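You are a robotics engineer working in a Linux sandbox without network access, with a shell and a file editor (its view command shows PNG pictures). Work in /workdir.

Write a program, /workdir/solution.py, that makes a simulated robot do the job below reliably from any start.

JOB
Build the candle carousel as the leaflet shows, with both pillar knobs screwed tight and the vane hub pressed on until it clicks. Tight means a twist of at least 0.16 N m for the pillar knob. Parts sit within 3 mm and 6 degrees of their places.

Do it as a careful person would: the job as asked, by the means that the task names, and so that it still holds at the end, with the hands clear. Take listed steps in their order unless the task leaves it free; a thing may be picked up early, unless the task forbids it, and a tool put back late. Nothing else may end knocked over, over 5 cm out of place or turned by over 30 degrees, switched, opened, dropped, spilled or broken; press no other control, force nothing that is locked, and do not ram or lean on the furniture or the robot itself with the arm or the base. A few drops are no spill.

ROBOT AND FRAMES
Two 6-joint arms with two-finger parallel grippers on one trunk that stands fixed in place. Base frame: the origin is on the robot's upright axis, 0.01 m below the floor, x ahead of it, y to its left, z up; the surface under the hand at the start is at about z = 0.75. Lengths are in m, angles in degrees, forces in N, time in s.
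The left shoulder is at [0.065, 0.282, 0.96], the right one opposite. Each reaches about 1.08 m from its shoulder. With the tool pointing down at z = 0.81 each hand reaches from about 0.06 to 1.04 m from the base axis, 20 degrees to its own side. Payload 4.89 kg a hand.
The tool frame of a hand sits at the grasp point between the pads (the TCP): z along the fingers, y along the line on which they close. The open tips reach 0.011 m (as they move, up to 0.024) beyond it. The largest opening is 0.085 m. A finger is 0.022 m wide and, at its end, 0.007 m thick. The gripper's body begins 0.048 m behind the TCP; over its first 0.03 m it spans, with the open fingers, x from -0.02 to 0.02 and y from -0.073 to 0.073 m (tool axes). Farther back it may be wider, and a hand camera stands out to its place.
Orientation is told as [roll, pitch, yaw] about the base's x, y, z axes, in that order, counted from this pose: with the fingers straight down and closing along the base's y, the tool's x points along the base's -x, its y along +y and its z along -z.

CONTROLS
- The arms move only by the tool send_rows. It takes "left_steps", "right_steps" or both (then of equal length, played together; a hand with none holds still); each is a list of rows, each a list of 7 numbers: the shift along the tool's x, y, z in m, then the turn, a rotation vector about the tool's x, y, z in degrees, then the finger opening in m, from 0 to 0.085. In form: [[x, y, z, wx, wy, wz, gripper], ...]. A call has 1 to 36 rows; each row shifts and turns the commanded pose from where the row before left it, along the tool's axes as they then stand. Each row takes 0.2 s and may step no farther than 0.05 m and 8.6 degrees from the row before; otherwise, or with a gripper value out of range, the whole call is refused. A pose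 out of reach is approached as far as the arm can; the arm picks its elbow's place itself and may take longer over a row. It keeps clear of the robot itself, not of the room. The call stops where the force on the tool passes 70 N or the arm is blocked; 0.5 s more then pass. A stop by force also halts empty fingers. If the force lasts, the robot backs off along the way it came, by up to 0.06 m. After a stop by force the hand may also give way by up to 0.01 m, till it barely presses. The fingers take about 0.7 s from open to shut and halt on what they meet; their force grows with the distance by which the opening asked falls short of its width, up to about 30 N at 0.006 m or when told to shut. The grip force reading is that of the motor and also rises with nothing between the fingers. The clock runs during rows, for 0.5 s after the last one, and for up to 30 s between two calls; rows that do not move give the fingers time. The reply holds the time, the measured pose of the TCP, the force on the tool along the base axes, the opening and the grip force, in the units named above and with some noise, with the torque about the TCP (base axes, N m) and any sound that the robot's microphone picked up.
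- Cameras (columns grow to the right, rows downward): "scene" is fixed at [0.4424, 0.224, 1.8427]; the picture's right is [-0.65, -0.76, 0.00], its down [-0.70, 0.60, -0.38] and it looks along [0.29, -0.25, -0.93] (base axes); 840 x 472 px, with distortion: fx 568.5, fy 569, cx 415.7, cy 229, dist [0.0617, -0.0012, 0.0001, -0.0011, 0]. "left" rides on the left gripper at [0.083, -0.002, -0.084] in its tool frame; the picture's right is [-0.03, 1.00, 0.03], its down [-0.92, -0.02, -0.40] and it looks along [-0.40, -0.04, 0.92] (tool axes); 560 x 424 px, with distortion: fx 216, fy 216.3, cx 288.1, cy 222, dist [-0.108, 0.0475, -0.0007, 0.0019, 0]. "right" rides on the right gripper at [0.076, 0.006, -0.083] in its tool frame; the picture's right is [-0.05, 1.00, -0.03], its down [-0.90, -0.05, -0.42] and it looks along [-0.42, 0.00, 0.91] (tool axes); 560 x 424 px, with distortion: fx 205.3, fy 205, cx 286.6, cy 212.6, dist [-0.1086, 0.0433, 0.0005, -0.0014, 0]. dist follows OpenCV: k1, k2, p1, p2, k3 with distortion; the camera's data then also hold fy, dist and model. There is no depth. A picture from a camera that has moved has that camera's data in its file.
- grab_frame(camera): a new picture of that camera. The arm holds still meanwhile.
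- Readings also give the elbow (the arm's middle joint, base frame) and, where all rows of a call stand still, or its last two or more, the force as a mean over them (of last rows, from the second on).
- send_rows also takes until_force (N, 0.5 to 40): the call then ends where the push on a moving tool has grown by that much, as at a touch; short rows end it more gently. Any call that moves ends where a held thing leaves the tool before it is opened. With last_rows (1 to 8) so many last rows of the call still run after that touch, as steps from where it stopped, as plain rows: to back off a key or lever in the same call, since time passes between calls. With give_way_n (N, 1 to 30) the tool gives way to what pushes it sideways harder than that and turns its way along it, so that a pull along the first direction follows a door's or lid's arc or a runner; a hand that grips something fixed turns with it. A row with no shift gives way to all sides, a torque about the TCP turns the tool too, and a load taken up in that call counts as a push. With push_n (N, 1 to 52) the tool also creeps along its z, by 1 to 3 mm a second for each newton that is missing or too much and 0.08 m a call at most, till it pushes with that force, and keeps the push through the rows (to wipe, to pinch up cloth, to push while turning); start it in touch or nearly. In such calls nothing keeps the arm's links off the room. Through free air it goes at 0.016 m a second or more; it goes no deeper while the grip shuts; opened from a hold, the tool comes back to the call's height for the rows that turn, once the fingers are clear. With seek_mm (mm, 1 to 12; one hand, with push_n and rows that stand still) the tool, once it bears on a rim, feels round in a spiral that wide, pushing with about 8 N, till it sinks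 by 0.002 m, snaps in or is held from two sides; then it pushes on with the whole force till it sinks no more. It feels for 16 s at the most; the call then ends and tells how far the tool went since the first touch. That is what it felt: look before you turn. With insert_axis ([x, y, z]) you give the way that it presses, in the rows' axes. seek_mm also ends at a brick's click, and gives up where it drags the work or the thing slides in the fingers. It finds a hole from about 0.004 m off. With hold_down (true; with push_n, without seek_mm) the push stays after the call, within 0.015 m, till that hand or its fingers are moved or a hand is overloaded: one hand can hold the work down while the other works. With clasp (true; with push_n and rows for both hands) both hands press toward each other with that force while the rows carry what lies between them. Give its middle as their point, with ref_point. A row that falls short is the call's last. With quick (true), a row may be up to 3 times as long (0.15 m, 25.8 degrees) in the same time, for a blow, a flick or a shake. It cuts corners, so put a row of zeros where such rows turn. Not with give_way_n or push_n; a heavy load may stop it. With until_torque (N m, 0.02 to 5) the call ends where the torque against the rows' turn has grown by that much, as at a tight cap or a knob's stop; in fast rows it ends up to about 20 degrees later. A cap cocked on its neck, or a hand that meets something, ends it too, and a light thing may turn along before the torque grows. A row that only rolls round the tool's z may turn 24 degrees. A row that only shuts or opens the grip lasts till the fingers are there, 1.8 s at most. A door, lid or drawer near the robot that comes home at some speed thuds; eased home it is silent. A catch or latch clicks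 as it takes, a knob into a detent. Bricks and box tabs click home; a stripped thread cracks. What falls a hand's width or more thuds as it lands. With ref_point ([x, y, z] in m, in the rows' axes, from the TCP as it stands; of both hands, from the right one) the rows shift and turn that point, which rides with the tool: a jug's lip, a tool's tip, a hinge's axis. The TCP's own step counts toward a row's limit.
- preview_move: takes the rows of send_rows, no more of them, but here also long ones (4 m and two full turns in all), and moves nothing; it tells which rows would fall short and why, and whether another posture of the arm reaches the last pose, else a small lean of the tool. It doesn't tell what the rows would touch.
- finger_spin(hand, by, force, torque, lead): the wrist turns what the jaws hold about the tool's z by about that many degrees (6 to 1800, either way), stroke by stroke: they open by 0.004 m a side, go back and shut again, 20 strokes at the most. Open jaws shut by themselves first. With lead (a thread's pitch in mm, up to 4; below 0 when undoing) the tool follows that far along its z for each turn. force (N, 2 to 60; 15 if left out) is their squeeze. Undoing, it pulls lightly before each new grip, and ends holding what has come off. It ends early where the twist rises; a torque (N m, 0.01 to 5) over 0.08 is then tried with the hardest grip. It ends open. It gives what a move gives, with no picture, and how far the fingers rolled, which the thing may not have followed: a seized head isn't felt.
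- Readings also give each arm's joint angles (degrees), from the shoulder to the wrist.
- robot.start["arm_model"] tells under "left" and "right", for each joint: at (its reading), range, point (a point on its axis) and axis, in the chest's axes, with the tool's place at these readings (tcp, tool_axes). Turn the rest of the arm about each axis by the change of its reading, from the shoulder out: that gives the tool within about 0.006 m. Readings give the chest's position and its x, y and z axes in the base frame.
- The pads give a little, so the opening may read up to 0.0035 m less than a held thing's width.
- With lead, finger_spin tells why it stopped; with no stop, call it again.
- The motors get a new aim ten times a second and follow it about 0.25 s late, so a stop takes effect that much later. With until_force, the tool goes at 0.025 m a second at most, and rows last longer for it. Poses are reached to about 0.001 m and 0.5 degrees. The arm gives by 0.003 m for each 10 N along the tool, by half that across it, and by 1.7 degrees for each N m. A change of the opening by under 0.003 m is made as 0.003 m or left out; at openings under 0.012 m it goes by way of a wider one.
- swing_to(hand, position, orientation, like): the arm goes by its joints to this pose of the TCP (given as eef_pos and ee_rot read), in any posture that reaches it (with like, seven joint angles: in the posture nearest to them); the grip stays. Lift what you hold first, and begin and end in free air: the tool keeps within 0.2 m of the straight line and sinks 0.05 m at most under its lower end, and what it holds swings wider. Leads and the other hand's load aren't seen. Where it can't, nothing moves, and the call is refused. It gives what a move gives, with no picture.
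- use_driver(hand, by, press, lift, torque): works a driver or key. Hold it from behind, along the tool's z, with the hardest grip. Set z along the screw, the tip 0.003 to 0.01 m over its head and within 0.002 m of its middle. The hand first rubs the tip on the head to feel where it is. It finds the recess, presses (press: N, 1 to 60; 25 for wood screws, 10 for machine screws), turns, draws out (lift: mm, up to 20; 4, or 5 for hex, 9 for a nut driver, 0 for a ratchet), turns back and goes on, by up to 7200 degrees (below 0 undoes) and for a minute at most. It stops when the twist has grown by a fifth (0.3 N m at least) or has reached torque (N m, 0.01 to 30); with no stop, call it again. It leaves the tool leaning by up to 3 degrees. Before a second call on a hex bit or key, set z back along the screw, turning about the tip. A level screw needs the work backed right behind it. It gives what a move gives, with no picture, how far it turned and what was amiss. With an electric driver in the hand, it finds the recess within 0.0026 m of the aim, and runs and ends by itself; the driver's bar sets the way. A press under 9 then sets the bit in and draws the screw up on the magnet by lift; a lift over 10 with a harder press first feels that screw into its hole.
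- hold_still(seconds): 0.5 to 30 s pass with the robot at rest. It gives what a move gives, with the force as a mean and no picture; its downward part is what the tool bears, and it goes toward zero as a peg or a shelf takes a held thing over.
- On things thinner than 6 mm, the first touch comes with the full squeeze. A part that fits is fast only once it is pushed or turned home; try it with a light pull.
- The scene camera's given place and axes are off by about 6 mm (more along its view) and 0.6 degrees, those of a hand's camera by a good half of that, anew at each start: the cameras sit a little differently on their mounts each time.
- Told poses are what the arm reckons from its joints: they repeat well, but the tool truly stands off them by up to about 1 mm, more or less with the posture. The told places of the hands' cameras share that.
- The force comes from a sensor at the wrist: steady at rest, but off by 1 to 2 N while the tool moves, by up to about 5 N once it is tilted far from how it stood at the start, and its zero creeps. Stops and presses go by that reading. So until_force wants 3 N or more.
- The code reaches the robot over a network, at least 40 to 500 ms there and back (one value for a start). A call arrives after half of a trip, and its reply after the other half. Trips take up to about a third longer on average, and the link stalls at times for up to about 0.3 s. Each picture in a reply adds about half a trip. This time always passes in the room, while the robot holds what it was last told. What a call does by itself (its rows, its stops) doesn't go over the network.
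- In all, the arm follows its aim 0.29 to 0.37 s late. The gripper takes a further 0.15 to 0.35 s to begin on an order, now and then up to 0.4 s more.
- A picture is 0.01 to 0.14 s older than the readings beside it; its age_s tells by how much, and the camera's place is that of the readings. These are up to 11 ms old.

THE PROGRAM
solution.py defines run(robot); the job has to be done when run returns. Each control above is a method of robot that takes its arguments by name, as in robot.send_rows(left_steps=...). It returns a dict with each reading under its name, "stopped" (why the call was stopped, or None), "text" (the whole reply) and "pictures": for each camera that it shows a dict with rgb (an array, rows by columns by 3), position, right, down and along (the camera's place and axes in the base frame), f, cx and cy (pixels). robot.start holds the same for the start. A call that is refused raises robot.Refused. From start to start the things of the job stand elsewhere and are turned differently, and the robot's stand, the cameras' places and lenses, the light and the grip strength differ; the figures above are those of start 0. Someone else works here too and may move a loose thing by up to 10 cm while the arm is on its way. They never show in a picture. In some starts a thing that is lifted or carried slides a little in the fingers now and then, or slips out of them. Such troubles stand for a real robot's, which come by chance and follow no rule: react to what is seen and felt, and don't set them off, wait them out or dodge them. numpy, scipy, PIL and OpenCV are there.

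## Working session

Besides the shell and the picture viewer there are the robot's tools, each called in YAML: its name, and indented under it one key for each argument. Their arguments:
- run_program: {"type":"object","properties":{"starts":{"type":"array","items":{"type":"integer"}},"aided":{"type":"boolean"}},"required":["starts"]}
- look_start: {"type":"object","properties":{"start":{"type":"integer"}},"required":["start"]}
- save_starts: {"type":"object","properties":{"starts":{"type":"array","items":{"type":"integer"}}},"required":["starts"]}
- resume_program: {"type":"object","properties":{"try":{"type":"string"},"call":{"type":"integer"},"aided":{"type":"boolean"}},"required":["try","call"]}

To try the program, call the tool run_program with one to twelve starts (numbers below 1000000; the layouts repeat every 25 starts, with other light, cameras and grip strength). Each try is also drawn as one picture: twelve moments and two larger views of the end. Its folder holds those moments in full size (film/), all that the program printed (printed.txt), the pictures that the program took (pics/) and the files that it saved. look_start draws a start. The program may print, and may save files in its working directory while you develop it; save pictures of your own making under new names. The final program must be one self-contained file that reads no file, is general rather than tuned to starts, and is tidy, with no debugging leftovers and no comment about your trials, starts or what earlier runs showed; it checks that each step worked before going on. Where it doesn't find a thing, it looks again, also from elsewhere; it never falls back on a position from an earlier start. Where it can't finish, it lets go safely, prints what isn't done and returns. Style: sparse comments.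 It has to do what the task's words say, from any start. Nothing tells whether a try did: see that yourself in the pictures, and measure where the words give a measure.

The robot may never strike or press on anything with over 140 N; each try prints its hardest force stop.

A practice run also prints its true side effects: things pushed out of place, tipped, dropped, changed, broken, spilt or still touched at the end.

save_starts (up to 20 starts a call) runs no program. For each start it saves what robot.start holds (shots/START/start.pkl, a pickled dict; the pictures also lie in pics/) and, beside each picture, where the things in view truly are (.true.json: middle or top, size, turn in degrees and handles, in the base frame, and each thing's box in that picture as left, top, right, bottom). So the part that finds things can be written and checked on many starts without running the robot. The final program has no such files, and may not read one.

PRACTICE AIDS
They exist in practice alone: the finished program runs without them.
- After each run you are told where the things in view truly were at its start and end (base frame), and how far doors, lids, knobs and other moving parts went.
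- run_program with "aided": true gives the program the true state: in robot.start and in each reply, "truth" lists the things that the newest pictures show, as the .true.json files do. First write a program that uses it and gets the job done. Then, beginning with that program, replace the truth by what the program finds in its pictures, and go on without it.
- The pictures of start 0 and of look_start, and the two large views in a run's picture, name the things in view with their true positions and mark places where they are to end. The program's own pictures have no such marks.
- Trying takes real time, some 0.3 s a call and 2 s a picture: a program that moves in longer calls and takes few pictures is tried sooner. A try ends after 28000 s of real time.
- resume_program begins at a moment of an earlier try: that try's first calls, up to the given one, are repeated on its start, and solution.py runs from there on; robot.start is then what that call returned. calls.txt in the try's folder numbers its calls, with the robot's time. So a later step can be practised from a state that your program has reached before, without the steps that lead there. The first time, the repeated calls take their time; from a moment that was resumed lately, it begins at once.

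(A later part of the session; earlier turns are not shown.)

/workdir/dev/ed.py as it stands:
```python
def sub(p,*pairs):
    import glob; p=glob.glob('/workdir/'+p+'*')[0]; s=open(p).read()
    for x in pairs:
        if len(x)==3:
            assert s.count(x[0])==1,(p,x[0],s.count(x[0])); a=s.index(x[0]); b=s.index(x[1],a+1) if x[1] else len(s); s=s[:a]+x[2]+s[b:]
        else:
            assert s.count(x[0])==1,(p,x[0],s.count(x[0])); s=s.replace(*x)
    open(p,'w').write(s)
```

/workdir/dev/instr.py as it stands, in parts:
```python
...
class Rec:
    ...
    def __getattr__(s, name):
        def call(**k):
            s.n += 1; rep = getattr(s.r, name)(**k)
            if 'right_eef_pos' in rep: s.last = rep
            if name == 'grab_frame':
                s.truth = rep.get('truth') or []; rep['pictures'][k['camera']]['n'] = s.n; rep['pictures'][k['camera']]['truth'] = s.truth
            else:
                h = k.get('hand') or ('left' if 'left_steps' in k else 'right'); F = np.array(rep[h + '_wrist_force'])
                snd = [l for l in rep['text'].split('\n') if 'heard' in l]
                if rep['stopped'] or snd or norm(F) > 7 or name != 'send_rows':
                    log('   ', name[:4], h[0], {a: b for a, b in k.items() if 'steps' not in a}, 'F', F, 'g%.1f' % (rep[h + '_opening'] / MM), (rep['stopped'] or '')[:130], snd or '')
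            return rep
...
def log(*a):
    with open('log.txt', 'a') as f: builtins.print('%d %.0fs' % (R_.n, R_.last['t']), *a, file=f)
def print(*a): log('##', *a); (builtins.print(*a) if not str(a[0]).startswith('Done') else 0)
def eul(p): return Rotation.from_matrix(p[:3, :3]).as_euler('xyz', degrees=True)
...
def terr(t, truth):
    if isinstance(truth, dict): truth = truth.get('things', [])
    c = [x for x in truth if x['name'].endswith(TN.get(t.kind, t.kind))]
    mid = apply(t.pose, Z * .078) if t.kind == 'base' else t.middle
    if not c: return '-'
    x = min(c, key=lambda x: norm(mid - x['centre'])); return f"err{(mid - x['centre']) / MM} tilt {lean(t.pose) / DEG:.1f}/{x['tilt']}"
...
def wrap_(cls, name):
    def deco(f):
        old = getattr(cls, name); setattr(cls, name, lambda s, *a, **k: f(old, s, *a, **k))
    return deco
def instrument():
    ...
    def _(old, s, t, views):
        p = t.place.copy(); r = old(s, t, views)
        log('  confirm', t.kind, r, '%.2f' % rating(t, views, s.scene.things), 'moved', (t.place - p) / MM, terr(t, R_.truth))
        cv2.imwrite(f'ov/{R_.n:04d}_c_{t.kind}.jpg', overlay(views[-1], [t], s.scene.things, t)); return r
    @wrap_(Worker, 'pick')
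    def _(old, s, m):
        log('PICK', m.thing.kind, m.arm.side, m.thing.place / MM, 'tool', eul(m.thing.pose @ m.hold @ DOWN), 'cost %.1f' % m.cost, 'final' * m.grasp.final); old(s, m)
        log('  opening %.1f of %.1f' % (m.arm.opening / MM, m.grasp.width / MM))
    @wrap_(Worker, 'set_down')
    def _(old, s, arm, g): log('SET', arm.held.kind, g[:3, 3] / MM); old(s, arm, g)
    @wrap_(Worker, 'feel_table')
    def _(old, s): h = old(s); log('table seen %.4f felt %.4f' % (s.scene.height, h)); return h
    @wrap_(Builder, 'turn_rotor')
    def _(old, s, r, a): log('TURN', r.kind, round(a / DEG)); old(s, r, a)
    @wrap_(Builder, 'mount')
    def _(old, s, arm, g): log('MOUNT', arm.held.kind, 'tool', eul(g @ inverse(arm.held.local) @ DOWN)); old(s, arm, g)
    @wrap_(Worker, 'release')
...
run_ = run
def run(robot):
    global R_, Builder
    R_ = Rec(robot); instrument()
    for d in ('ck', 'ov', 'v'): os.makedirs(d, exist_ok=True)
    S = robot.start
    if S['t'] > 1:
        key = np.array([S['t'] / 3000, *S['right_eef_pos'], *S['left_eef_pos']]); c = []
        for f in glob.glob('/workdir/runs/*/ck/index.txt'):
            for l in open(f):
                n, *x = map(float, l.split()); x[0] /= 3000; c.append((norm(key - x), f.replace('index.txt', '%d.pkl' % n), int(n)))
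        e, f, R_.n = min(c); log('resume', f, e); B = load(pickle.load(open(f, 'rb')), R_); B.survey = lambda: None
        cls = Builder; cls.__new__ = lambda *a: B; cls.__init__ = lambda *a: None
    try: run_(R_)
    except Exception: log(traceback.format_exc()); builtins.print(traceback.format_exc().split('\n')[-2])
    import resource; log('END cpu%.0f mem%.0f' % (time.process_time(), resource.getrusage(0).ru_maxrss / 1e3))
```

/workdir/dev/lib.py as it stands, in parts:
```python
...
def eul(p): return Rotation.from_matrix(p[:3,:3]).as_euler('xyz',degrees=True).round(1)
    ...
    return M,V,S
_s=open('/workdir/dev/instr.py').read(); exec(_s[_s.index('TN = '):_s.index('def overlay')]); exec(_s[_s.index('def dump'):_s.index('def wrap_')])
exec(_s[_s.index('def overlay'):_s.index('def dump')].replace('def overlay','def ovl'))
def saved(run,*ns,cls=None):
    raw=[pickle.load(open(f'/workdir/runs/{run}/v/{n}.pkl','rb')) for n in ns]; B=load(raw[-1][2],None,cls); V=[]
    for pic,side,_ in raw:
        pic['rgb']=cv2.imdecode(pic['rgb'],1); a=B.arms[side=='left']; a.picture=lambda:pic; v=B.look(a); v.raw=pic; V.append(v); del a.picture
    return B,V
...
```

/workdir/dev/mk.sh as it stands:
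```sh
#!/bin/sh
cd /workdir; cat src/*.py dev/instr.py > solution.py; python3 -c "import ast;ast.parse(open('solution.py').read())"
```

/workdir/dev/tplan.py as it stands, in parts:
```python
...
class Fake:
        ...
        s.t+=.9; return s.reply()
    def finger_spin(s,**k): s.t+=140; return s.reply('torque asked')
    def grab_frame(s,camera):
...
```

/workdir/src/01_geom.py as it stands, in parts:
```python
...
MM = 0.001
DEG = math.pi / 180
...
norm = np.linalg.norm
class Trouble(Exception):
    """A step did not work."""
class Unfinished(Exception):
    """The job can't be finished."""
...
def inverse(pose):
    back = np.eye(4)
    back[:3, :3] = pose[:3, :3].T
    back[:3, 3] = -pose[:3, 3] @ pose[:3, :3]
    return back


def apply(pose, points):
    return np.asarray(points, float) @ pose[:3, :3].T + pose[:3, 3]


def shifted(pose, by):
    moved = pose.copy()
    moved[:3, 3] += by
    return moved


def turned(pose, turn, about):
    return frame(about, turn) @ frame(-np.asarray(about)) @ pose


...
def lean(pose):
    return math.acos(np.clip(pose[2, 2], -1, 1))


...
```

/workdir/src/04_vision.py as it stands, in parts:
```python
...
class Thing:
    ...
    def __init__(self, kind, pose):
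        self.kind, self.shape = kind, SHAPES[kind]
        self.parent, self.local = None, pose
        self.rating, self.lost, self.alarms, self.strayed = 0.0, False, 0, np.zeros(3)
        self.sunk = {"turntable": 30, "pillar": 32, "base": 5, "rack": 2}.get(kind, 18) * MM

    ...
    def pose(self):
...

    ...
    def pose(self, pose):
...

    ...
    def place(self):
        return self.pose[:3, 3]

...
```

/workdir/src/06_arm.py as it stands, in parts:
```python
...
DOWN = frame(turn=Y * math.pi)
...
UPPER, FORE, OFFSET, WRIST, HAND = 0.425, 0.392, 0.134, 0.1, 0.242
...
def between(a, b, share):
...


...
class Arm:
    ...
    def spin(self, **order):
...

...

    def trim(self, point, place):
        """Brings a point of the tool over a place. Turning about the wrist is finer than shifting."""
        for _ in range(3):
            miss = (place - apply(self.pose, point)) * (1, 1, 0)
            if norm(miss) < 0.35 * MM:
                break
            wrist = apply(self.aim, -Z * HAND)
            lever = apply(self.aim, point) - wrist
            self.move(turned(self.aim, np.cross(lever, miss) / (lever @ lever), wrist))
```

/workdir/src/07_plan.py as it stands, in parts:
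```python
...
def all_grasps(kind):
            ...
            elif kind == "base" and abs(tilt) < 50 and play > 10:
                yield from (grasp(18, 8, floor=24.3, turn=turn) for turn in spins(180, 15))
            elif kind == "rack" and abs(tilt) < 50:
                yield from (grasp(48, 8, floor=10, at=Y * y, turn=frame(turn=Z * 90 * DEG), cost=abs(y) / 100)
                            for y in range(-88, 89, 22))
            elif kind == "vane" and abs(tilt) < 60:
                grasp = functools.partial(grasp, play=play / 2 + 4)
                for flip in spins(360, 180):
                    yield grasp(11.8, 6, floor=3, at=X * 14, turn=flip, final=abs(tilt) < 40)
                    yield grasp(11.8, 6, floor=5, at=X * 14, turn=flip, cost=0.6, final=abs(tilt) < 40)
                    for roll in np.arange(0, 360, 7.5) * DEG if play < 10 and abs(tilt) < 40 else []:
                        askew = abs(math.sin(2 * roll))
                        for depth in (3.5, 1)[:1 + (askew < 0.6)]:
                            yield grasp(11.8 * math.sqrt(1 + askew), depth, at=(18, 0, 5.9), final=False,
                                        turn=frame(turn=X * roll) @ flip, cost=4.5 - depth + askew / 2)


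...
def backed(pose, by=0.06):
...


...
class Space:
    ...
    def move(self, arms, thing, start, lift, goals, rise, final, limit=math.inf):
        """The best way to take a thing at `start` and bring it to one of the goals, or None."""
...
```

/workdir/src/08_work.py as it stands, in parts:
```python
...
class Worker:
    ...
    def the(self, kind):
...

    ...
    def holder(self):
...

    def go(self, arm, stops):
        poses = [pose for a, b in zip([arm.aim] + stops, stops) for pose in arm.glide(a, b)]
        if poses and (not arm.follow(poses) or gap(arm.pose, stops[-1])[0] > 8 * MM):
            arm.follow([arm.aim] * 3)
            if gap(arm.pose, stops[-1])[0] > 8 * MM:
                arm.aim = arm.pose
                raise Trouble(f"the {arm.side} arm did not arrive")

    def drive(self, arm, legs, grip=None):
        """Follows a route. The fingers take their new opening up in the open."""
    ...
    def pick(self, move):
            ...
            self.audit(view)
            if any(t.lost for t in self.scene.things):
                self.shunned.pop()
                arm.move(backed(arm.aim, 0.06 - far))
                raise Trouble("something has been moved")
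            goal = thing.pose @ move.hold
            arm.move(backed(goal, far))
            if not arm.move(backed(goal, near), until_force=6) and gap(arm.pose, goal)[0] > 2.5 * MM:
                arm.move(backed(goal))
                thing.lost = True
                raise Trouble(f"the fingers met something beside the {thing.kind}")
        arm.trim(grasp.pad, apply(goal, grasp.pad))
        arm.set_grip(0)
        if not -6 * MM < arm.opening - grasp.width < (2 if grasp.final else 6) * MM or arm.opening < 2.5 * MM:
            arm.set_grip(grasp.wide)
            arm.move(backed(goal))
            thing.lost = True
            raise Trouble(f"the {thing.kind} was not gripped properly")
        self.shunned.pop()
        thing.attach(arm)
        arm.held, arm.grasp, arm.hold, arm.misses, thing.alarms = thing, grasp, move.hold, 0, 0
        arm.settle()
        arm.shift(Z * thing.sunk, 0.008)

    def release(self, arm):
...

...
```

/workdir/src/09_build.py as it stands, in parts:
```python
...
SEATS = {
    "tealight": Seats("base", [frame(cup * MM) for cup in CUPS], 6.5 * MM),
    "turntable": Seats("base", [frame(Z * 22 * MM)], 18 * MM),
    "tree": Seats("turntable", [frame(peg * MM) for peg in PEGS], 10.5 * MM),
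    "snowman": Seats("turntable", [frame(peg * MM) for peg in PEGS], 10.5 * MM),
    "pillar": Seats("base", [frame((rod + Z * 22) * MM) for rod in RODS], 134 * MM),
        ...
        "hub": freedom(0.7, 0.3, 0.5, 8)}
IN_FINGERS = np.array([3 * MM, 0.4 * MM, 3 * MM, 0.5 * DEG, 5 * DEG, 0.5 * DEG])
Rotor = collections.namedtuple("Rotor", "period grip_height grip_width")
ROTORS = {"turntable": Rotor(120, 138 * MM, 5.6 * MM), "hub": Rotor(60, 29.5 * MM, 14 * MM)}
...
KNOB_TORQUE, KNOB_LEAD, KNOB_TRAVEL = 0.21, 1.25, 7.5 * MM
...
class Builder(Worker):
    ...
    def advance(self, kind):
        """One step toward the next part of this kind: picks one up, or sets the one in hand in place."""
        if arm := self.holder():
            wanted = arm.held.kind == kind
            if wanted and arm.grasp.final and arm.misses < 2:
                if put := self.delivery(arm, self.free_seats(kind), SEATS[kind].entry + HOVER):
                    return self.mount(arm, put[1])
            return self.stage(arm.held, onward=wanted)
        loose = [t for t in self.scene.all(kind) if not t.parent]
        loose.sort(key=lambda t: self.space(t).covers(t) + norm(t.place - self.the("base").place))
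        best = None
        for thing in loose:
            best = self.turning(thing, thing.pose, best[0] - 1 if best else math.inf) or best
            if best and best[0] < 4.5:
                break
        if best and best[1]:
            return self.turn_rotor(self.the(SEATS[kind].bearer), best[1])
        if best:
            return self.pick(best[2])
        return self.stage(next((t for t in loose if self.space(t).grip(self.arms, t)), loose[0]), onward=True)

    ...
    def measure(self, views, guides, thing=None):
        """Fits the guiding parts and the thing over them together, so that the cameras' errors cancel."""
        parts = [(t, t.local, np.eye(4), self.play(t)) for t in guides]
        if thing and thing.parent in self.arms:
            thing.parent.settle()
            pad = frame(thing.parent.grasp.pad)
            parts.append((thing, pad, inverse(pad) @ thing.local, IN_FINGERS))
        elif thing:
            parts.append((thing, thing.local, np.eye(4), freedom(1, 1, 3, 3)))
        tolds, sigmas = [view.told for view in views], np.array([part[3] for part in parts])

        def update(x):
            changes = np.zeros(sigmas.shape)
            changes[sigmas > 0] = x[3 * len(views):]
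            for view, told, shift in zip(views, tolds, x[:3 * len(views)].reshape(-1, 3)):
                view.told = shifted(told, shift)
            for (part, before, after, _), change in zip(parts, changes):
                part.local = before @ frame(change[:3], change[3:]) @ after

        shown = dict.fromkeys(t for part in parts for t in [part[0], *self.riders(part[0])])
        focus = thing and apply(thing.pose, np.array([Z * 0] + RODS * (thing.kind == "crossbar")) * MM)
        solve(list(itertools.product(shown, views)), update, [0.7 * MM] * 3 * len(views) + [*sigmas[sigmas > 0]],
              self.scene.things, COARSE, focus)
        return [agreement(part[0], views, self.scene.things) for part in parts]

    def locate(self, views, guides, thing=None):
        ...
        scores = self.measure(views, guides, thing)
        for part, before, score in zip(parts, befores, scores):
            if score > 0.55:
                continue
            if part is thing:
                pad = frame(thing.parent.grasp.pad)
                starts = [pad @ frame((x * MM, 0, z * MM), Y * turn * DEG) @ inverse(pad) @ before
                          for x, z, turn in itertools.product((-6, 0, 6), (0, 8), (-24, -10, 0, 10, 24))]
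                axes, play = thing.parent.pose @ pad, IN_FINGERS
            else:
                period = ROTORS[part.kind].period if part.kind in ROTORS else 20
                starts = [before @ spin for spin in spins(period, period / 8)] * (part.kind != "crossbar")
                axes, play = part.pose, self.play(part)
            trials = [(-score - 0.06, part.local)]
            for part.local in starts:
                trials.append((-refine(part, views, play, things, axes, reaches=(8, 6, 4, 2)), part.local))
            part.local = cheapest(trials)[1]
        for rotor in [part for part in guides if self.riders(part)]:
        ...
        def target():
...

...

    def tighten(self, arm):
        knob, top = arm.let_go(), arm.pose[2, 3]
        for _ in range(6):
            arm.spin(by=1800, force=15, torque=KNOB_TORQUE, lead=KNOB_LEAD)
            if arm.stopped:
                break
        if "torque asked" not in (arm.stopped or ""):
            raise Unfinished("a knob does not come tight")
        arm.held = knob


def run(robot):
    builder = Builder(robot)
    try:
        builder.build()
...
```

```bash
cd /workdir/dev && cat > t8.py <<'EOF'
from lib import *
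import lib
for run in ('030_start116','030_start101'):
  ns=sorted(int(f.split('/')[-1][:-4]) for f in glob.glob(f'/workdir/runs/{run}/v/*.pkl'))
  for l in open(f'/workdir/runs/{run}/log.txt'):
    if ' m2 ' not in l or '| vane' not in l: continue
    n=int(l.split()[0]); out=[]
    for sg in (0.5,2,4):
        B,V=saved(run,*ns[ns.index(n)-1:ns.index(n)+1]); a=B.holder()
        if not a: break
        IN_FINGERS[3]=IN_FINGERS[5]=sg*DEG; t=a.held
        sc=B.measure(V,[B.the('base'),B.the('hub')],t)
        truth=[x for v in V for x in (v.raw['truth'].get('things', []) if isinstance(v.raw['truth'], dict) else v.raw['truth'])]
        tip=apply(t.pose,-Z*.0113)
        if sg==.5: t0=tip
        out.append(f'{sc[-1]:.2f} {eul(t.pose)[:2]} {((tip-t0)@t.pose[:3,:3]*1e3).round(1)[1]}')
    if out: print(n,'o%.1f'%(a.opening*1e3),'T%.0f'%(lean(a.pose@DOWN)/DEG),' | '.join(out),terr(t,truth).split('tilt')[-1])
EOF
python3 t8.py
```

```text
750 o12.1 T12 0.69 [-0.1  0.3] 0.0 | 0.77 [-1.5  0.4] -0.4 | 0.77 [-1.6  0.5] -0.4  1.7/2
756 o12.1 T12 0.69 [-0.1  0.3] 0.0 | 0.76 [-1.5  0.5] -0.4 | 0.77 [-1.6  0.6] -0.4  1.7/2
950 o12.4 T36 0.79 [ 0.1 -1.4] 0.0 | 0.82 [ 1.7 -1.3] 0.4 | 0.82 [ 2.  -1.3] 0.5  2.3/5
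956 o12.4 T35 0.75 [-0.4 -0.1] 0.0 | 0.78 [1.  0.1] 0.4 | 0.78 [1.3 0.1] 0.5  1.3/4
965 o12.4 T34 0.76 [-0.7  0.3] 0.0 | 0.78 [0.6 0.4] 0.5 | 0.77 [1.  0.3] 0.6  1.0/4
974 o12.4 T35 0.81 [-0.5 -0.1] 0.0 | 0.82 [ 0.6 -0.1] 0.4 | 0.81 [ 0.9 -0.1] 0.5  0.9/4
983 o12.1 T34 0.78 [-0.9  1.6] 0.0 | 0.78 [-0.4  1.7] 0.1 | 0.78 [-0.3  1.7] 0.2  1.7/3
1008 o12.1 T25 0.66 [-0.7 -0.5] 0.0 | 0.64 [-1.9 -0.5] -0.4 | 0.64 [-2.1 -0.5] -0.5  2.2/1
1014 o12.1 T25 0.69 [-0.1 -0.3] 0.0 | 0.68 [-1.4 -0.4] -0.5 | 0.68 [-1.6 -0.4] -0.6  1.6/0
1059 o12.1 T13 0.74 [-0.2  0. ] 0.0 | 0.76 [-0.4  0.1] -0.0 | 0.77 [-0.5  0.1] -0.1  0.5/0
1062 o12.1 T13 0.69 [-0.   0.1] 0.0 | 0.70 [0.2 0.2] 0.1 | 0.69 [0.2 0.2] 0.1  0.3/0
1109 o12.1 T13 0.58 [-0.4  0.3] 0.0 | 0.65 [-1.1  0.4] -0.1 | 0.66 [-1.2  0.5] -0.1  1.3/0
1113 o12.1 T14 0.59 [ 0.  -0.4] 0.0 | 0.65 [-1.1 -0.4] -0.3 | 0.66 [-1.2 -0.3] -0.4  1.2/1
1164 o12.4 T25 0.76 [-0.4  1.6] 0.0 | 0.76 [0.  1.4] 0.3 | 0.76 [0.1 1.4] 0.3  1.4/4
1167 o12.4 T23 0.74 [-0.4  0.1] 0.0 | 0.75 [-0.1 -0.1] 0.2 | 0.74 [-0.1 -0.1] 0.2  0.1/4
1177 o12.4 T23 0.72 [-0.5  0.1] 0.0 | 0.72 [-0.1 -0.2] 0.3 | 0.72 [-0.  -0.2] 0.3  0.2/4
1186 o12.1 T22 0.73 [-0.5 -1. ] 0.0 | 0.73 [-0.2 -1.1] 0.2 | 0.73 [-0.2 -1.2] 0.2  1.2/4
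593 o11.9 T13 0.75 [ 0.3 -0.3] 0.0 | 0.75 [ 0.8 -0.3] 0.2 | 0.75 [ 0.9 -0.3] 0.2  0.9/1
599 o11.9 T13 0.68 [ 0.4 -0.6] 0.0 | 0.68 [ 1.3 -0.5] 0.3 | 0.68 [ 1.5 -0.5] 0.3  1.6/1
625 o11.9 T12 0.62 [-0.3  1.5] 0.0 | 0.65 [-1.1  1.4] -0.2 | 0.66 [-1.1  1.5] -0.2  1.8/1
625 o11.9 T12 0.62 [-0.3  1.5] 0.0 | 0.65 [-1.1  1.4] -0.2 | 0.66 [-1.1  1.5] -0.2  1.8/1
629 o11.9 T14 0.65 [ 0.5 -0.2] 0.0 | 0.68 [-0.1 -0.1] -0.1 | 0.68 [-0.2  0. ] -0.1  0.2/1
708 o11.9 T12 0.61 [ 0.  -0.9] 0.0 | 0.63 [-0.9 -0.7] -0.4 | 0.64 [-1.3 -0.7] -0.5  1.5/0
714 o11.9 T13 0.72 [0.4 1.4] 0.0 | 0.74 [-0.9  1.3] -0.4 | 0.74 [-1.2  1.3] -0.5  1.8/2
742 o11.9 T25 0.65 [ 0.1 -0.2] 0.0 | 0.68 [ 0.5 -0.1] 0.2 | 0.68 [ 0.7 -0.2] 0.3  0.7/1
748 o11.9 T25 0.63 [ 0.1 -0.1] 0.0 | 0.66 [ 0.8 -0.1] 0.3 | 0.67 [ 1. -0.] 0.4  1.0/1
775 o11.9 T36 0.59 [0.4 2.8] 0.0 | 0.59 [0.7 2.9] 0.3 | 0.59 [0.9 3.1] 0.8  3.2/3
781 o11.9 T33 0.51 [ 0.6 -1.8] 0.0 | 0.67 [ 3.5 -1.4] 1.1 | 0.68 [ 3.8 -1.4] 1.3  4.1/3
781 o11.9 T33 0.51 [ 0.6 -1.8] 0.0 | 0.67 [ 3.5 -1.4] 1.1 | 0.68 [ 3.8 -1.4] 1.3  4.1/3
840 o11.9 T13 0.51 [ 0.3 -1. ] 0.0 | 0.58 [-1.8 -1.2] -0.8 | 0.59 [-2.1 -1.3] -0.9  2.4/1
840 o11.9 T13 0.51 [ 0.3 -1. ] 0.0 | 0.58 [-1.8 -1.2] -0.8 | 0.59 [-2.1 -1.3] -0.9  2.4/1
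846 o11.9 T14 0.53 [ 1.  -1.6] 0.0 | 0.56 [ 0.4 -1.8] -0.3 | 0.55 [ 0.4 -1.8] -0.3  1.9/1
846 o11.9 T14 0.53 [ 1.  -1.6] 0.0 | 0.56 [ 0.4 -1.8] -0.3 | 0.55 [ 0.4 -1.8] -0.3  1.9/1
```

```bash
cd /workdir && cat > tmp/e.py <<'EOF'
import sys; sys.path.insert(0,'/workdir/dev')
from ed import sub
sub('src/04', ("self.rating, self.lost, self.alarms, self.strayed = 0.0, False, 0, np.zeros(3)", "self.rating, self.lost, self.alarms, self.fumbles, self.strayed = 0.0, False, 0, 0, np.zeros(3)"))
sub('src/06',
 ("    def trim(self, point, place):", None, '''    def trim(self, point, place):
        """Brings a point of the tool to a place. Turning about the wrist is finer than shifting."""
        for _ in range(3):
            miss = place - apply(self.pose, point)
            if norm(miss * (1, 1, 0.4)) < 0.38 * MM:
                break
            wrist = apply(self.aim, -Z * HAND)
            lever = apply(self.aim, point) - wrist
            turn, share = np.cross(lever, miss) / (lever @ lever), lever @ miss / (lever @ lever)
            self.move(shifted(turned(self.aim, turn, wrist), share * lever))
'''))
sub('src/07',
 ('''                    yield grasp(11.8, 6, floor=3, at=X * 14, turn=flip, final=abs(tilt) < 40)
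                    yield grasp(11.8, 6, floor=5, at=X * 14, turn=flip, cost=0.6, final=abs(tilt) < 40)
''','''                    for floor, cost in ((2, 0), (3, 0.2), (4, 1)):
                        yield grasp(11.8, 6, floor=floor, at=X * 14, turn=flip, cost=cost, final=abs(tilt) < 40)
'''))
sub('src/08',
 ('''                raise Trouble(f"the {arm.side} arm did not arrive")
''','''                raise Trouble(f"the {arm.side} arm did not arrive")
        arm.aim = between(arm.aim, arm.pose, 0.5 * bool(poses))
'''),
 ('''            arm.move(backed(goal))
            thing.lost = True
            raise Trouble(f"the {thing.kind} was not gripped properly")''','''            arm.move(backed(goal))
            thing.lost, thing.fumbles = True, thing.fumbles + 1
            raise Trouble(f"the {thing.kind} was not gripped properly")'''),
 ('''        arm.held, arm.grasp, arm.hold, arm.misses, thing.alarms = thing, grasp, move.hold, 0, 0
''','''        arm.held, arm.grasp, arm.hold = thing, grasp, move.hold
        arm.misses = thing.alarms = thing.fumbles = 0
'''))
sub('src/09',
 ("IN_FINGERS = np.array([3 * MM, 0.4 * MM, 3 * MM, 0.5 * DEG, 5 * DEG, 0.5 * DEG])\n",
  '''SLIDES = {"knob": (0.8, 0.4, 3, 0.3, 0.7, 0.3), "vane": (3, 0.4, 3, 1.3, 5, 1.3)}
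IN_FINGERS = {kind: np.repeat([MM, DEG], 3) * SLIDES.get(kind, (3, 0.4, 3, 0.5, 5, 0.5)) for kind in SEATS}
'''),
 ("inverse(pad) @ thing.local, IN_FINGERS))", "inverse(pad) @ thing.local, IN_FINGERS[thing.kind]))"),
 ("thing.parent.pose @ pad, IN_FINGERS\n", "thing.parent.pose @ pad, IN_FINGERS[thing.kind]\n"),
 ('''        for thing in loose:
            best = self.turning''','''        for thing in [t for t in loose if t.fumbles < 2]:
            best = self.turning'''),
 ("    def tighten(self, arm):", "def run(robot):", '''    def tighten(self, arm):
        knob, top = arm.held, arm.pose[2, 3]
        for _ in range(7):
            arm.spin(by=1800, force=15, torque=KNOB_TORQUE, lead=KNOB_LEAD)
            if "torque asked" in (arm.stopped or "") and top - arm.pose[2, 3] > KNOB_TRAVEL / 2:
                return
            if "on nothing" in (arm.stopped or ""):
                self.release(arm)
                knob.lost = True
                raise Trouble("the knob fell off its rod")
        raise Unfinished("a knob does not come tight")


'''))
sub('dev/instr.py',
 ("'g%.1f' % (rep[h + '_opening'] / MM),", "'g%.1f z%.1f' % (rep[h + '_opening'] / MM, rep[h + '_eef_pos'][2] / MM),"),
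 ("def print(*a): log('##', *a); (builtins.print(*a) if not str(a[0]).startswith('Done') else 0)",
  '''SAID = collections.Counter()
def print(*a):
    log('##', *a); SAID[a[0]] += 1
    if not a[0].startswith(('Trying', 'Looking')): builtins.print(*a)
    if SAID[a[0]] > 9: raise RuntimeError('looping')'''),
 ("    import resource;", "    builtins.print(*[f'{k[14:-1]} x{n};' for k, n in SAID.items() if k.startswith('Trying')])\n    import resource;"),
 ("    @wrap_(Worker, 'set_down')", '''    @wrap_(Arm, 'trim')
    def _(old, s, p, q): n = R_.n; old(s, p, q); log('    trim', R_.n - n, (apply(s.pose, p) - q) / MM, 'drift', (s.pose - s.aim)[:3, 3] / MM)
    @wrap_(Arm, 'set_grip')
    def _(old, s, o): old(s, o); o or log('  opening %.1f' % (s.opening / MM))
    @wrap_(Worker, 'set_down')'''),
 ("        log('  opening %.1f of %.1f' % (m.arm.opening / MM, m.grasp.width / MM))\n", ""))
EOF
python3 tmp/e.py; free -m; grep -h fing runs/030*/log.txt | cut -c1-260 | tail -4; cd dev; time python3 tplan.py | cut -c1-420
```

```text
               total        used        free      shared  buff/cache   available
Mem:            3984         350        3327          13         542        3633
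Swap:              0           0           0
529 933s     fing r {'hand': 'right', 'by': 1800, 'force': 15, 'torque': 0.21, 'lead': 1.25} F [-0.4  0.  -0.7] g37.6 the twist at the wrist rose to the torque asked for 
573 1052s     fing r {'hand': 'right', 'by': 1800, 'force': 15, 'torque': 0.21, 'lead': 1.25} F [-0.4 -0.1 -0.4] g37.6  
574 1119s     fing r {'hand': 'right', 'by': 1800, 'force': 15, 'torque': 0.21, 'lead': 1.25} F [-0.6  0.1 -0.3] g37.6  
575 1154s     fing r {'hand': 'right', 'by': 1800, 'force': 15, 'torque': 0.21, 'lead': 1.25} F [-0.3  0.1 -0.2] g37.2 the twist at the wrist rose to the torque asked for 
100 FAIL too many tries at the pillar cpu46 t1163 p210 basR0/0.1v(1cm) teaR0/0.9 teaL0/0.8 teaR25/2.0 teaR0/1.4 turR0/0.0 TW60 treR25/1.8 TW120 treR25/1.9 TW120 snoR25/0.7 pilR35/1.6v pilL35/1.4v pilR35/1.5v pilR35/1.5v pilL35/1.6v {'Trying again: the pillar or its seat has turned.': 30}
101 FAIL too many tries at the pillar cpu43 t1161 p210 basR12/0.2v(7cm) teaR0/0.9 teaR0/0.9 teaR0/1.7 teaR0/1.7 turR12/0.1 TW60 treR25/2.1 TW120 treR25/1.9 TW120 snoR25/0.8 pilR35/1.5v pilR35/1.5v pilL35/1.4v pilR35/1.5v pilL35/1.6v {'Trying again: the pillar or its seat has turned.': 30}
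102 FAIL too many tries at the pillar cpu39 t1199 p211 croL12/1.0v basR12/0.2v(10cm) teaR0/0.9 teaR0/0.9 teaR0/1.6 teaR25/2.0 turR35/0.6 treR35/2.9 TW60 treR25/1.8 TW120 snoR25/0.8 pilR35/1.4v pilR35/1.5v pilR35/1.5v pilR35/1.6v pilL35/1.8v {'Trying again: the pillar or its seat has turned.': 30}
103 FAIL too many tries at the pillar cpu42 t1197 p213 croL0/1.1v basL0/0.1v(9cm) teaL0/0.8 teaL0/0.8 teaL0/1.0 teaR0/1.3 turR12/0.1 TW60 treR25/2.0 TW120 treR25/1.9 TW120 snoR25/0.7 pilR35/1.8v pilR35/1.5v pilL35/1.4v pilR35/1.5v pilL35/1.5v {'Trying again: the pillar or its seat has turned.': 30}
104 FAIL too many tries at the pillar cpu67 t645 p123 croL12/1.1v basL0/0.0v(10cm) teaL0/0.8 teaR0/0.9 teaL12/1.1 teaL0/0.9 turR12/0.1 treR25/2.4 treL35/2.6 TW-80 snoR35/1.9 pilL35/1.4v pilR35/1.4vvvvvvvvvvvvvvvvvvvvvvvvv {'Trying again: the pillar or its seat has turned.': 11, 'Trying again: no free way for the right arm.': 26}
105 FAIL too many tries at the pillar cpu89 t1201 p211 basL0/0.1v(2cm) teaL0/0.8 teaR0/0.8 teaR0/1.8 teaR12/2.0 turR0/0.0 treR25/1.9 treR25/1.5v TW120 treR25/1.9 TW120 snoL25/0.8 pilR35/1.4v pilL35/1.4v pilR35/1.5v pilR35/1.5v pilL35/1.6v {'Trying again: the pillar or its seat has turned.': 30}
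106 FAIL too many tries at the pillar cpu46 t1200 p211 croR12/1.2v basL0/0.1v(9cm) teaR0/0.9 teaL0/0.9 teaL0/0.8 teaL12/1.7 turR12/0.1 treR35/3.4 TW-80 treR25/2.1 TW-120 snoR25/1.3 pilL35/1.7v pilR35/1.4v pilL35/1.5v pilR35/1.5v pilL35/1.6v {'Trying again: the pillar or its seat has turned.': 30}
107 FAIL too many tries at the pillar cpu35 t1091 p205 teaR0/0.9 teaR0/0.9 teaR0/0.9 teaR0/0.9 turR0/0.0 treR25/2.1 TW-60 treR25/2.1 TW-60 snoR25/0.9 pilR35/1.5v pilR35/1.5v pilR35/1.6v pilR35/1.6v pilR55/2.0v {'Trying again: the pillar or its seat has turned.': 30}
108 FAIL too many tries at the pillar cpu39 t1179 p208 basL0/0.1v(7cm) teaR0/0.8 teaR0/0.9 teaR0/1.4 teaR0/1.6 turR25/0.3 treR35/3.0 TW60 treR25/1.8 TW120 snoL25/1.0 pilR55/2.4v pilL35/1.3v pilL35/1.5v pilR35/1.5v pilR35/1.5v {'Trying again: the pillar or its seat has turned.': 30}
109 FAIL too many tries at the pillar cpu40 t1180 p210 basR0/0.0v(3cm) teaR0/0.9 teaR0/0.9 teaR0/0.9 teaR25/1.4 turR25/0.3 TW60 treR25/2.0 TW120 treR25/1.9 TW120 snoR25/0.7 pilR35/1.9v pilL35/1.4v pilR35/1.4v pilR35/1.5v pilL35/1.5v {'Trying again: the pillar or its seat has turned.': 30}
110 FAIL too many tries at the pillar cpu35 t1115 p205 teaR0/0.9 teaR0/0.8 teaR12/1.0 teaR12/1.2 turR0/0.0 treR35/2.9 TW80 treR25/2.0 TW120 snoR25/0.8 pilR35/1.4v pilR35/1.5v pilR35/1.5v pilR35/1.6v pilR35/1.6v {'Trying again: the pillar or its seat has turned.': 30}
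111 FAIL too many tries at the pillar cpu38 t1089 p205 teaR0/0.8 teaR0/0.8 teaR12/1.0 teaR0/0.9 turR0/0.1 treR25/2.1 TW-100 treR25/2.2 TW-120 snoR25/0.8 pilR35/1.5v pilR35/1.4v pilR35/1.5v pilR35/1.6v pilR35/1.6v {'Trying again: the pillar or its seat has turned.': 30}
112 FAIL too many tries at the pillar cpu98 t1183 p208 teaR0/0.8 teaR0/0.9 teaR0/0.9 teaR0/0.9 turR0/0.0 treR25/2.5 treL45/4.3v TW-80 treR25/2.0 TW-120 snoR25/0.8 pilR55/2.6v pilL35/1.4v pilR35/1.4v pilR35/1.5v pilR35/1.6v {'Trying again: the pillar or its seat has turned.': 30}
113 FAIL too many tries at the pillar cpu40 t1170 p207 teaR25/1.2 teaR0/0.8 teaR0/0.9 teaR0/1.1 turR0/0.0 TW60 treR25/2.0 TW120 treR25/2.0 TW120 snoR25/0.7 pilR35/1.4v pilR35/1.5v pilR35/1.5v pilR35/1.5v pilR35/1.6v {'Trying again: the pillar or its seat has turned.': 30}
114 FAIL too many tries at the pillar cpu38 t1140 p208 basR0/0.0v(4cm) teaR0/0.9 teaR0/0.9 teaR0/0.9 teaR0/1.3 turR0/0.0 treR35/2.2 TW-80 treR25/1.8 TW-120 snoR25/0.7 pilR35/1.9v pilR35/1.4v pilL35/1.4v pilL35/1.5v pilR35/1.5v {'Trying again: the pillar or its seat has turned.': 30}
115 FAIL too many tries at the pillar cpu41 t1163 p208 basR0/0.1v(2cm) teaR0/0.9 teaR0/0.9 teaR0/1.2 teaR25/1.5 turR12/0.1 treR25/1.8 TW120 treR25/1.9 TW120 snoR25/0.7 pilR35/1.4v pilR35/1.5v pilR35/1.5v pilR35/1.7v pilR55/1.9v {'Trying again: the pillar or its seat has turned.': 30}
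116 FAIL too many tries at the pillar cpu34 t1046 p205 teaR0/0.9 teaR0/0.9 teaR0/0.9 teaR12/1.3 turR25/0.3 treR35/2.3 TW100 treR25/2.7 TW120 snoR25/0.8 pilR35/1.4v pilR35/1.5v pilR35/1.4v pilR35/1.6v pilR35/1.7v {'Trying again: the pillar or its seat has turned.': 30}
117 FAIL too many tries at the pillar cpu40 t1124 p211 basR0/0.1v(1cm) teaR0/0.9 teaR0/0.9 teaR0/1.5 teaR35/0.8v teaR12/1.8 turR0/0.0 treR35/2.9 TW-80 treR25/1.9 TW-120 snoR25/0.7 pilR35/1.5v pilR35/1.5v pilR35/1.5v pilR35/1.6v pilR35/1.6v {'Trying again: the pillar or its seat has turned.': 30}
118 FAIL too many tries at the pillar cpu47 t1302 p223 croR0/1.1v teaL0/0.1v teaL0/0.1v hubR12/0.1v vanL35/2.6v basL12/0.2v(22cm) teaL0/0.9 teaR0/1.0 teaR12/1.1 teaL12/1.1 turR55/3.9 treL25/2.6 TW60 treR25/2.0 TW-120 snoR25/0.7 pilR65/4.0v pilL35/1.3v pilR35/1.5v pilL35/1.5v pilR35/1.5v {'Trying again: the pillar or its seat has turned.': 30}
119 FAIL too many tries at the pillar cpu35 t1093 p205 teaR0/0.8 teaR0/0.8 teaR0/0.9 teaR0/0.9 turR0/0.0 treR25/1.9 TW120 treR25/1.9 TW120 snoR25/0.8 pilR35/1.6v pilR35/1.4v pilR35/1.5v pilR35/1.5v pilR35/1.6v {'Trying again: the pillar or its seat has turned.': 30}
120 FAIL too many tries at the pillar cpu35 t1179 p211 croR0/2.5v basL0/0.1v(6cm) teaL0/0.9 teaR0/1.0 teaR0/1.6 teaR25/2.0 turR25/0.3 treR25/2.1 TW-120 treR45/3.9 TW-120 snoR25/0.8 pilR35/1.7v pilL35/1.3v pilR35/1.4v pilR35/1.5v pilL35/1.5v {'Trying again: the pillar or its seat has turned.': 30}
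121 FAIL too many tries at the pillar cpu43 t1161 p208 basR12/0.2v(6cm) teaL0/0.8 teaR0/0.9 teaR0/1.0 teaR25/1.4 turR12/0.1 treR35/2.8 TW60 treR25/1.8 TW120 snoR25/0.7 pilR35/1.6v pilL35/1.4v pilR35/1.5v pilR35/1.5v pilR35/1.6v {'Trying again: the pillar or its seat has turned.': 30}
122 FAIL too many tries at the pillar cpu39 t1135 p208 basR0/0.1v(3cm) teaR0/0.8 teaR0/0.9 teaR0/1.5 teaR25/1.8 turR0/0.0 treR25/2.3 TW-100 treR25/1.9 TW-120 snoR35/2.3 pilR35/1.4v pilR35/1.5v pilR35/1.5v pilR35/1.8v pilR55/2.0v {'Trying again: the pillar or its seat has turned.': 30}
123 FAIL too many tries at the pillar cpu35 t1154 p208 basR0/0.0v(3cm) teaR0/0.8 teaR0/0.9 teaR0/1.6 teaR0/1.7 turR0/0.0 treR25/1.8 TW120 treR25/1.9 TW120 snoR25/0.7 pilR35/1.4v pilR35/1.5v pilR35/1.5v pilL35/1.5v pilL35/1.6v {'Trying again: the pillar or its seat has turned.': 30}
real	9m22.230s
user	18m7.396s
sys	0m1.590s
```

```bash
cd /workdir && cat > tmp/e.py <<'EOF'
import sys; sys.path.insert(0,'/workdir/dev')
from ed import sub
sub('src/08', ("        arm.trim(grasp.pad, apply(goal, grasp.pad))\n", "        if not arm.stopped:\n            arm.trim(grasp.pad, apply(goal, grasp.pad))\n"))
sub('src/09', ("arm.trim(thing.local[:3, 3], target()[:3, 3] + offset)", "arm.trim(thing.local[:3, 3], [*(target()[:3, 3] + offset)[:2], thing.place[2]])"))
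EOF
python3 tmp/e.py; cd dev; time python3 tplan.py 100 102 103 104 105 118 | cut -c1-620; sh mk.sh
```

```text
100 FAIL a knob does not come tight cpu22 t1506 p107 basR0/0.1v(1cm) teaR0/0.9 teaL0/0.8 teaR25/2.0 teaR0/1.4 turR0/0.0 TW60 treR25/1.8 TW120 treR25/1.9 TW120 snoR25/0.7 pilR35/1.6 pilR35/1.5 croR0/3.7 knoR0/0.9 
102 FAIL a knob does not come tight cpu17 t1510 p108 croL12/1.0v basR12/0.2v(10cm) teaR0/0.9 teaR0/0.9 teaR0/1.6 teaR25/2.0 turR35/0.6 treR35/2.9 TW60 treR25/1.8 TW120 snoR25/0.8 pilR35/1.4 pilR35/1.5 croL12/1.4 knoL0/0.8 
103 FAIL a knob does not come tight cpu22 t1553 p110 croL0/1.1v basL0/0.1v(9cm) teaL0/0.8 teaL0/0.8 teaL0/1.0 teaR0/1.3 turR12/0.1 TW60 treR25/2.0 TW120 treR25/1.9 TW120 snoR25/0.7 pilR35/1.8 pilR35/1.5 croL0/2.0 knoR0/0.9 
104 FAIL a knob does not come tight cpu14 t1550 p106 croL12/1.1v basL0/0.0v(10cm) teaL0/0.8 teaR0/0.9 teaL12/1.1 teaL0/0.9 turR12/0.1 treR25/2.4 treL35/2.6 TW-80 snoR35/1.9 pilL35/1.4 pilR35/1.4 croL12/1.1 knoL0/0.8 
105 FAIL a knob does not come tight cpu66 t1538 p108 basL0/0.1v(2cm) teaL0/0.8 teaR0/0.8 teaR0/1.8 teaR12/2.0 turR0/0.0 treR25/1.9 treR25/1.5v TW120 treR25/1.9 TW120 snoL25/0.8 pilR35/1.4 pilR35/1.5 croL0/1.2 knoR0/1.0 
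118 FAIL a knob does not come tight cpu23 t1666 p120 croR0/1.1v teaL0/0.1v teaL0/0.1v hubR12/0.1v vanL35/2.6v basL12/0.2v(22cm) teaL0/0.9 teaR0/1.0 teaR12/1.1 teaL12/1.1 turR55/3.9 treL25/2.6 TW60 treR25/2.0 TW-120 snoR25/0.7 pilR65/4.0 pilR55/2.4 croR0/1.4 knoR0/1.4 
real	1m44.260s
user	2m45.611s
sys	0m0.510s
```

```bash
cd /workdir/dev && sed -i "s/def finger_spin(s,\*\*k): s.t+=140;/def finger_spin(s,**k): s.t+=140; s.P[k['hand']]=shifted(s.P[k['hand']],-Z*.0075);/" tplan.py && time python3 tplan.py 100 104 | cut -c1-620; sh mk.sh
```

```text
100 OK cpu72 t1208 p183 basR0/0.1v(1cm) teaR0/0.9 teaL0/0.8 teaR25/2.0 teaR0/1.4 turR0/0.0 TW60 treR25/1.8 TW120 treR25/1.9 TW120 snoR25/0.7 pilR35/1.6 pilR35/1.5 croR0/3.7 knoR0/0.9 knoR0/1.2 hubR0/0.6 vanL41/3.8 vanL49/3.0 vanL35/3.2 vanL3/2.6 vanL38/5.4 vanL23/6.3v vanR19/4.0v TW140 vanR35/2.9 
104 OK cpu23 t1213 p177 croL12/1.1v basL0/0.0v(10cm) teaL0/0.8 teaR0/0.9 teaL12/1.1 teaL0/0.9 turR12/0.1 treR25/2.4 treL35/2.6 TW-80 snoR35/1.9 pilL35/1.4 pilR35/1.4 croL12/1.1 knoL0/0.8 knoL25/1.2v knoL0/0.9 hubR0/0.5 vanL34/3.2 vanL15/2.0 vanL37/3.4 vanL35/3.4 vanL9/2.5 vanL41/5.9 
real	1m13.075s
user	1m35.909s
sys	0m0.215s
```

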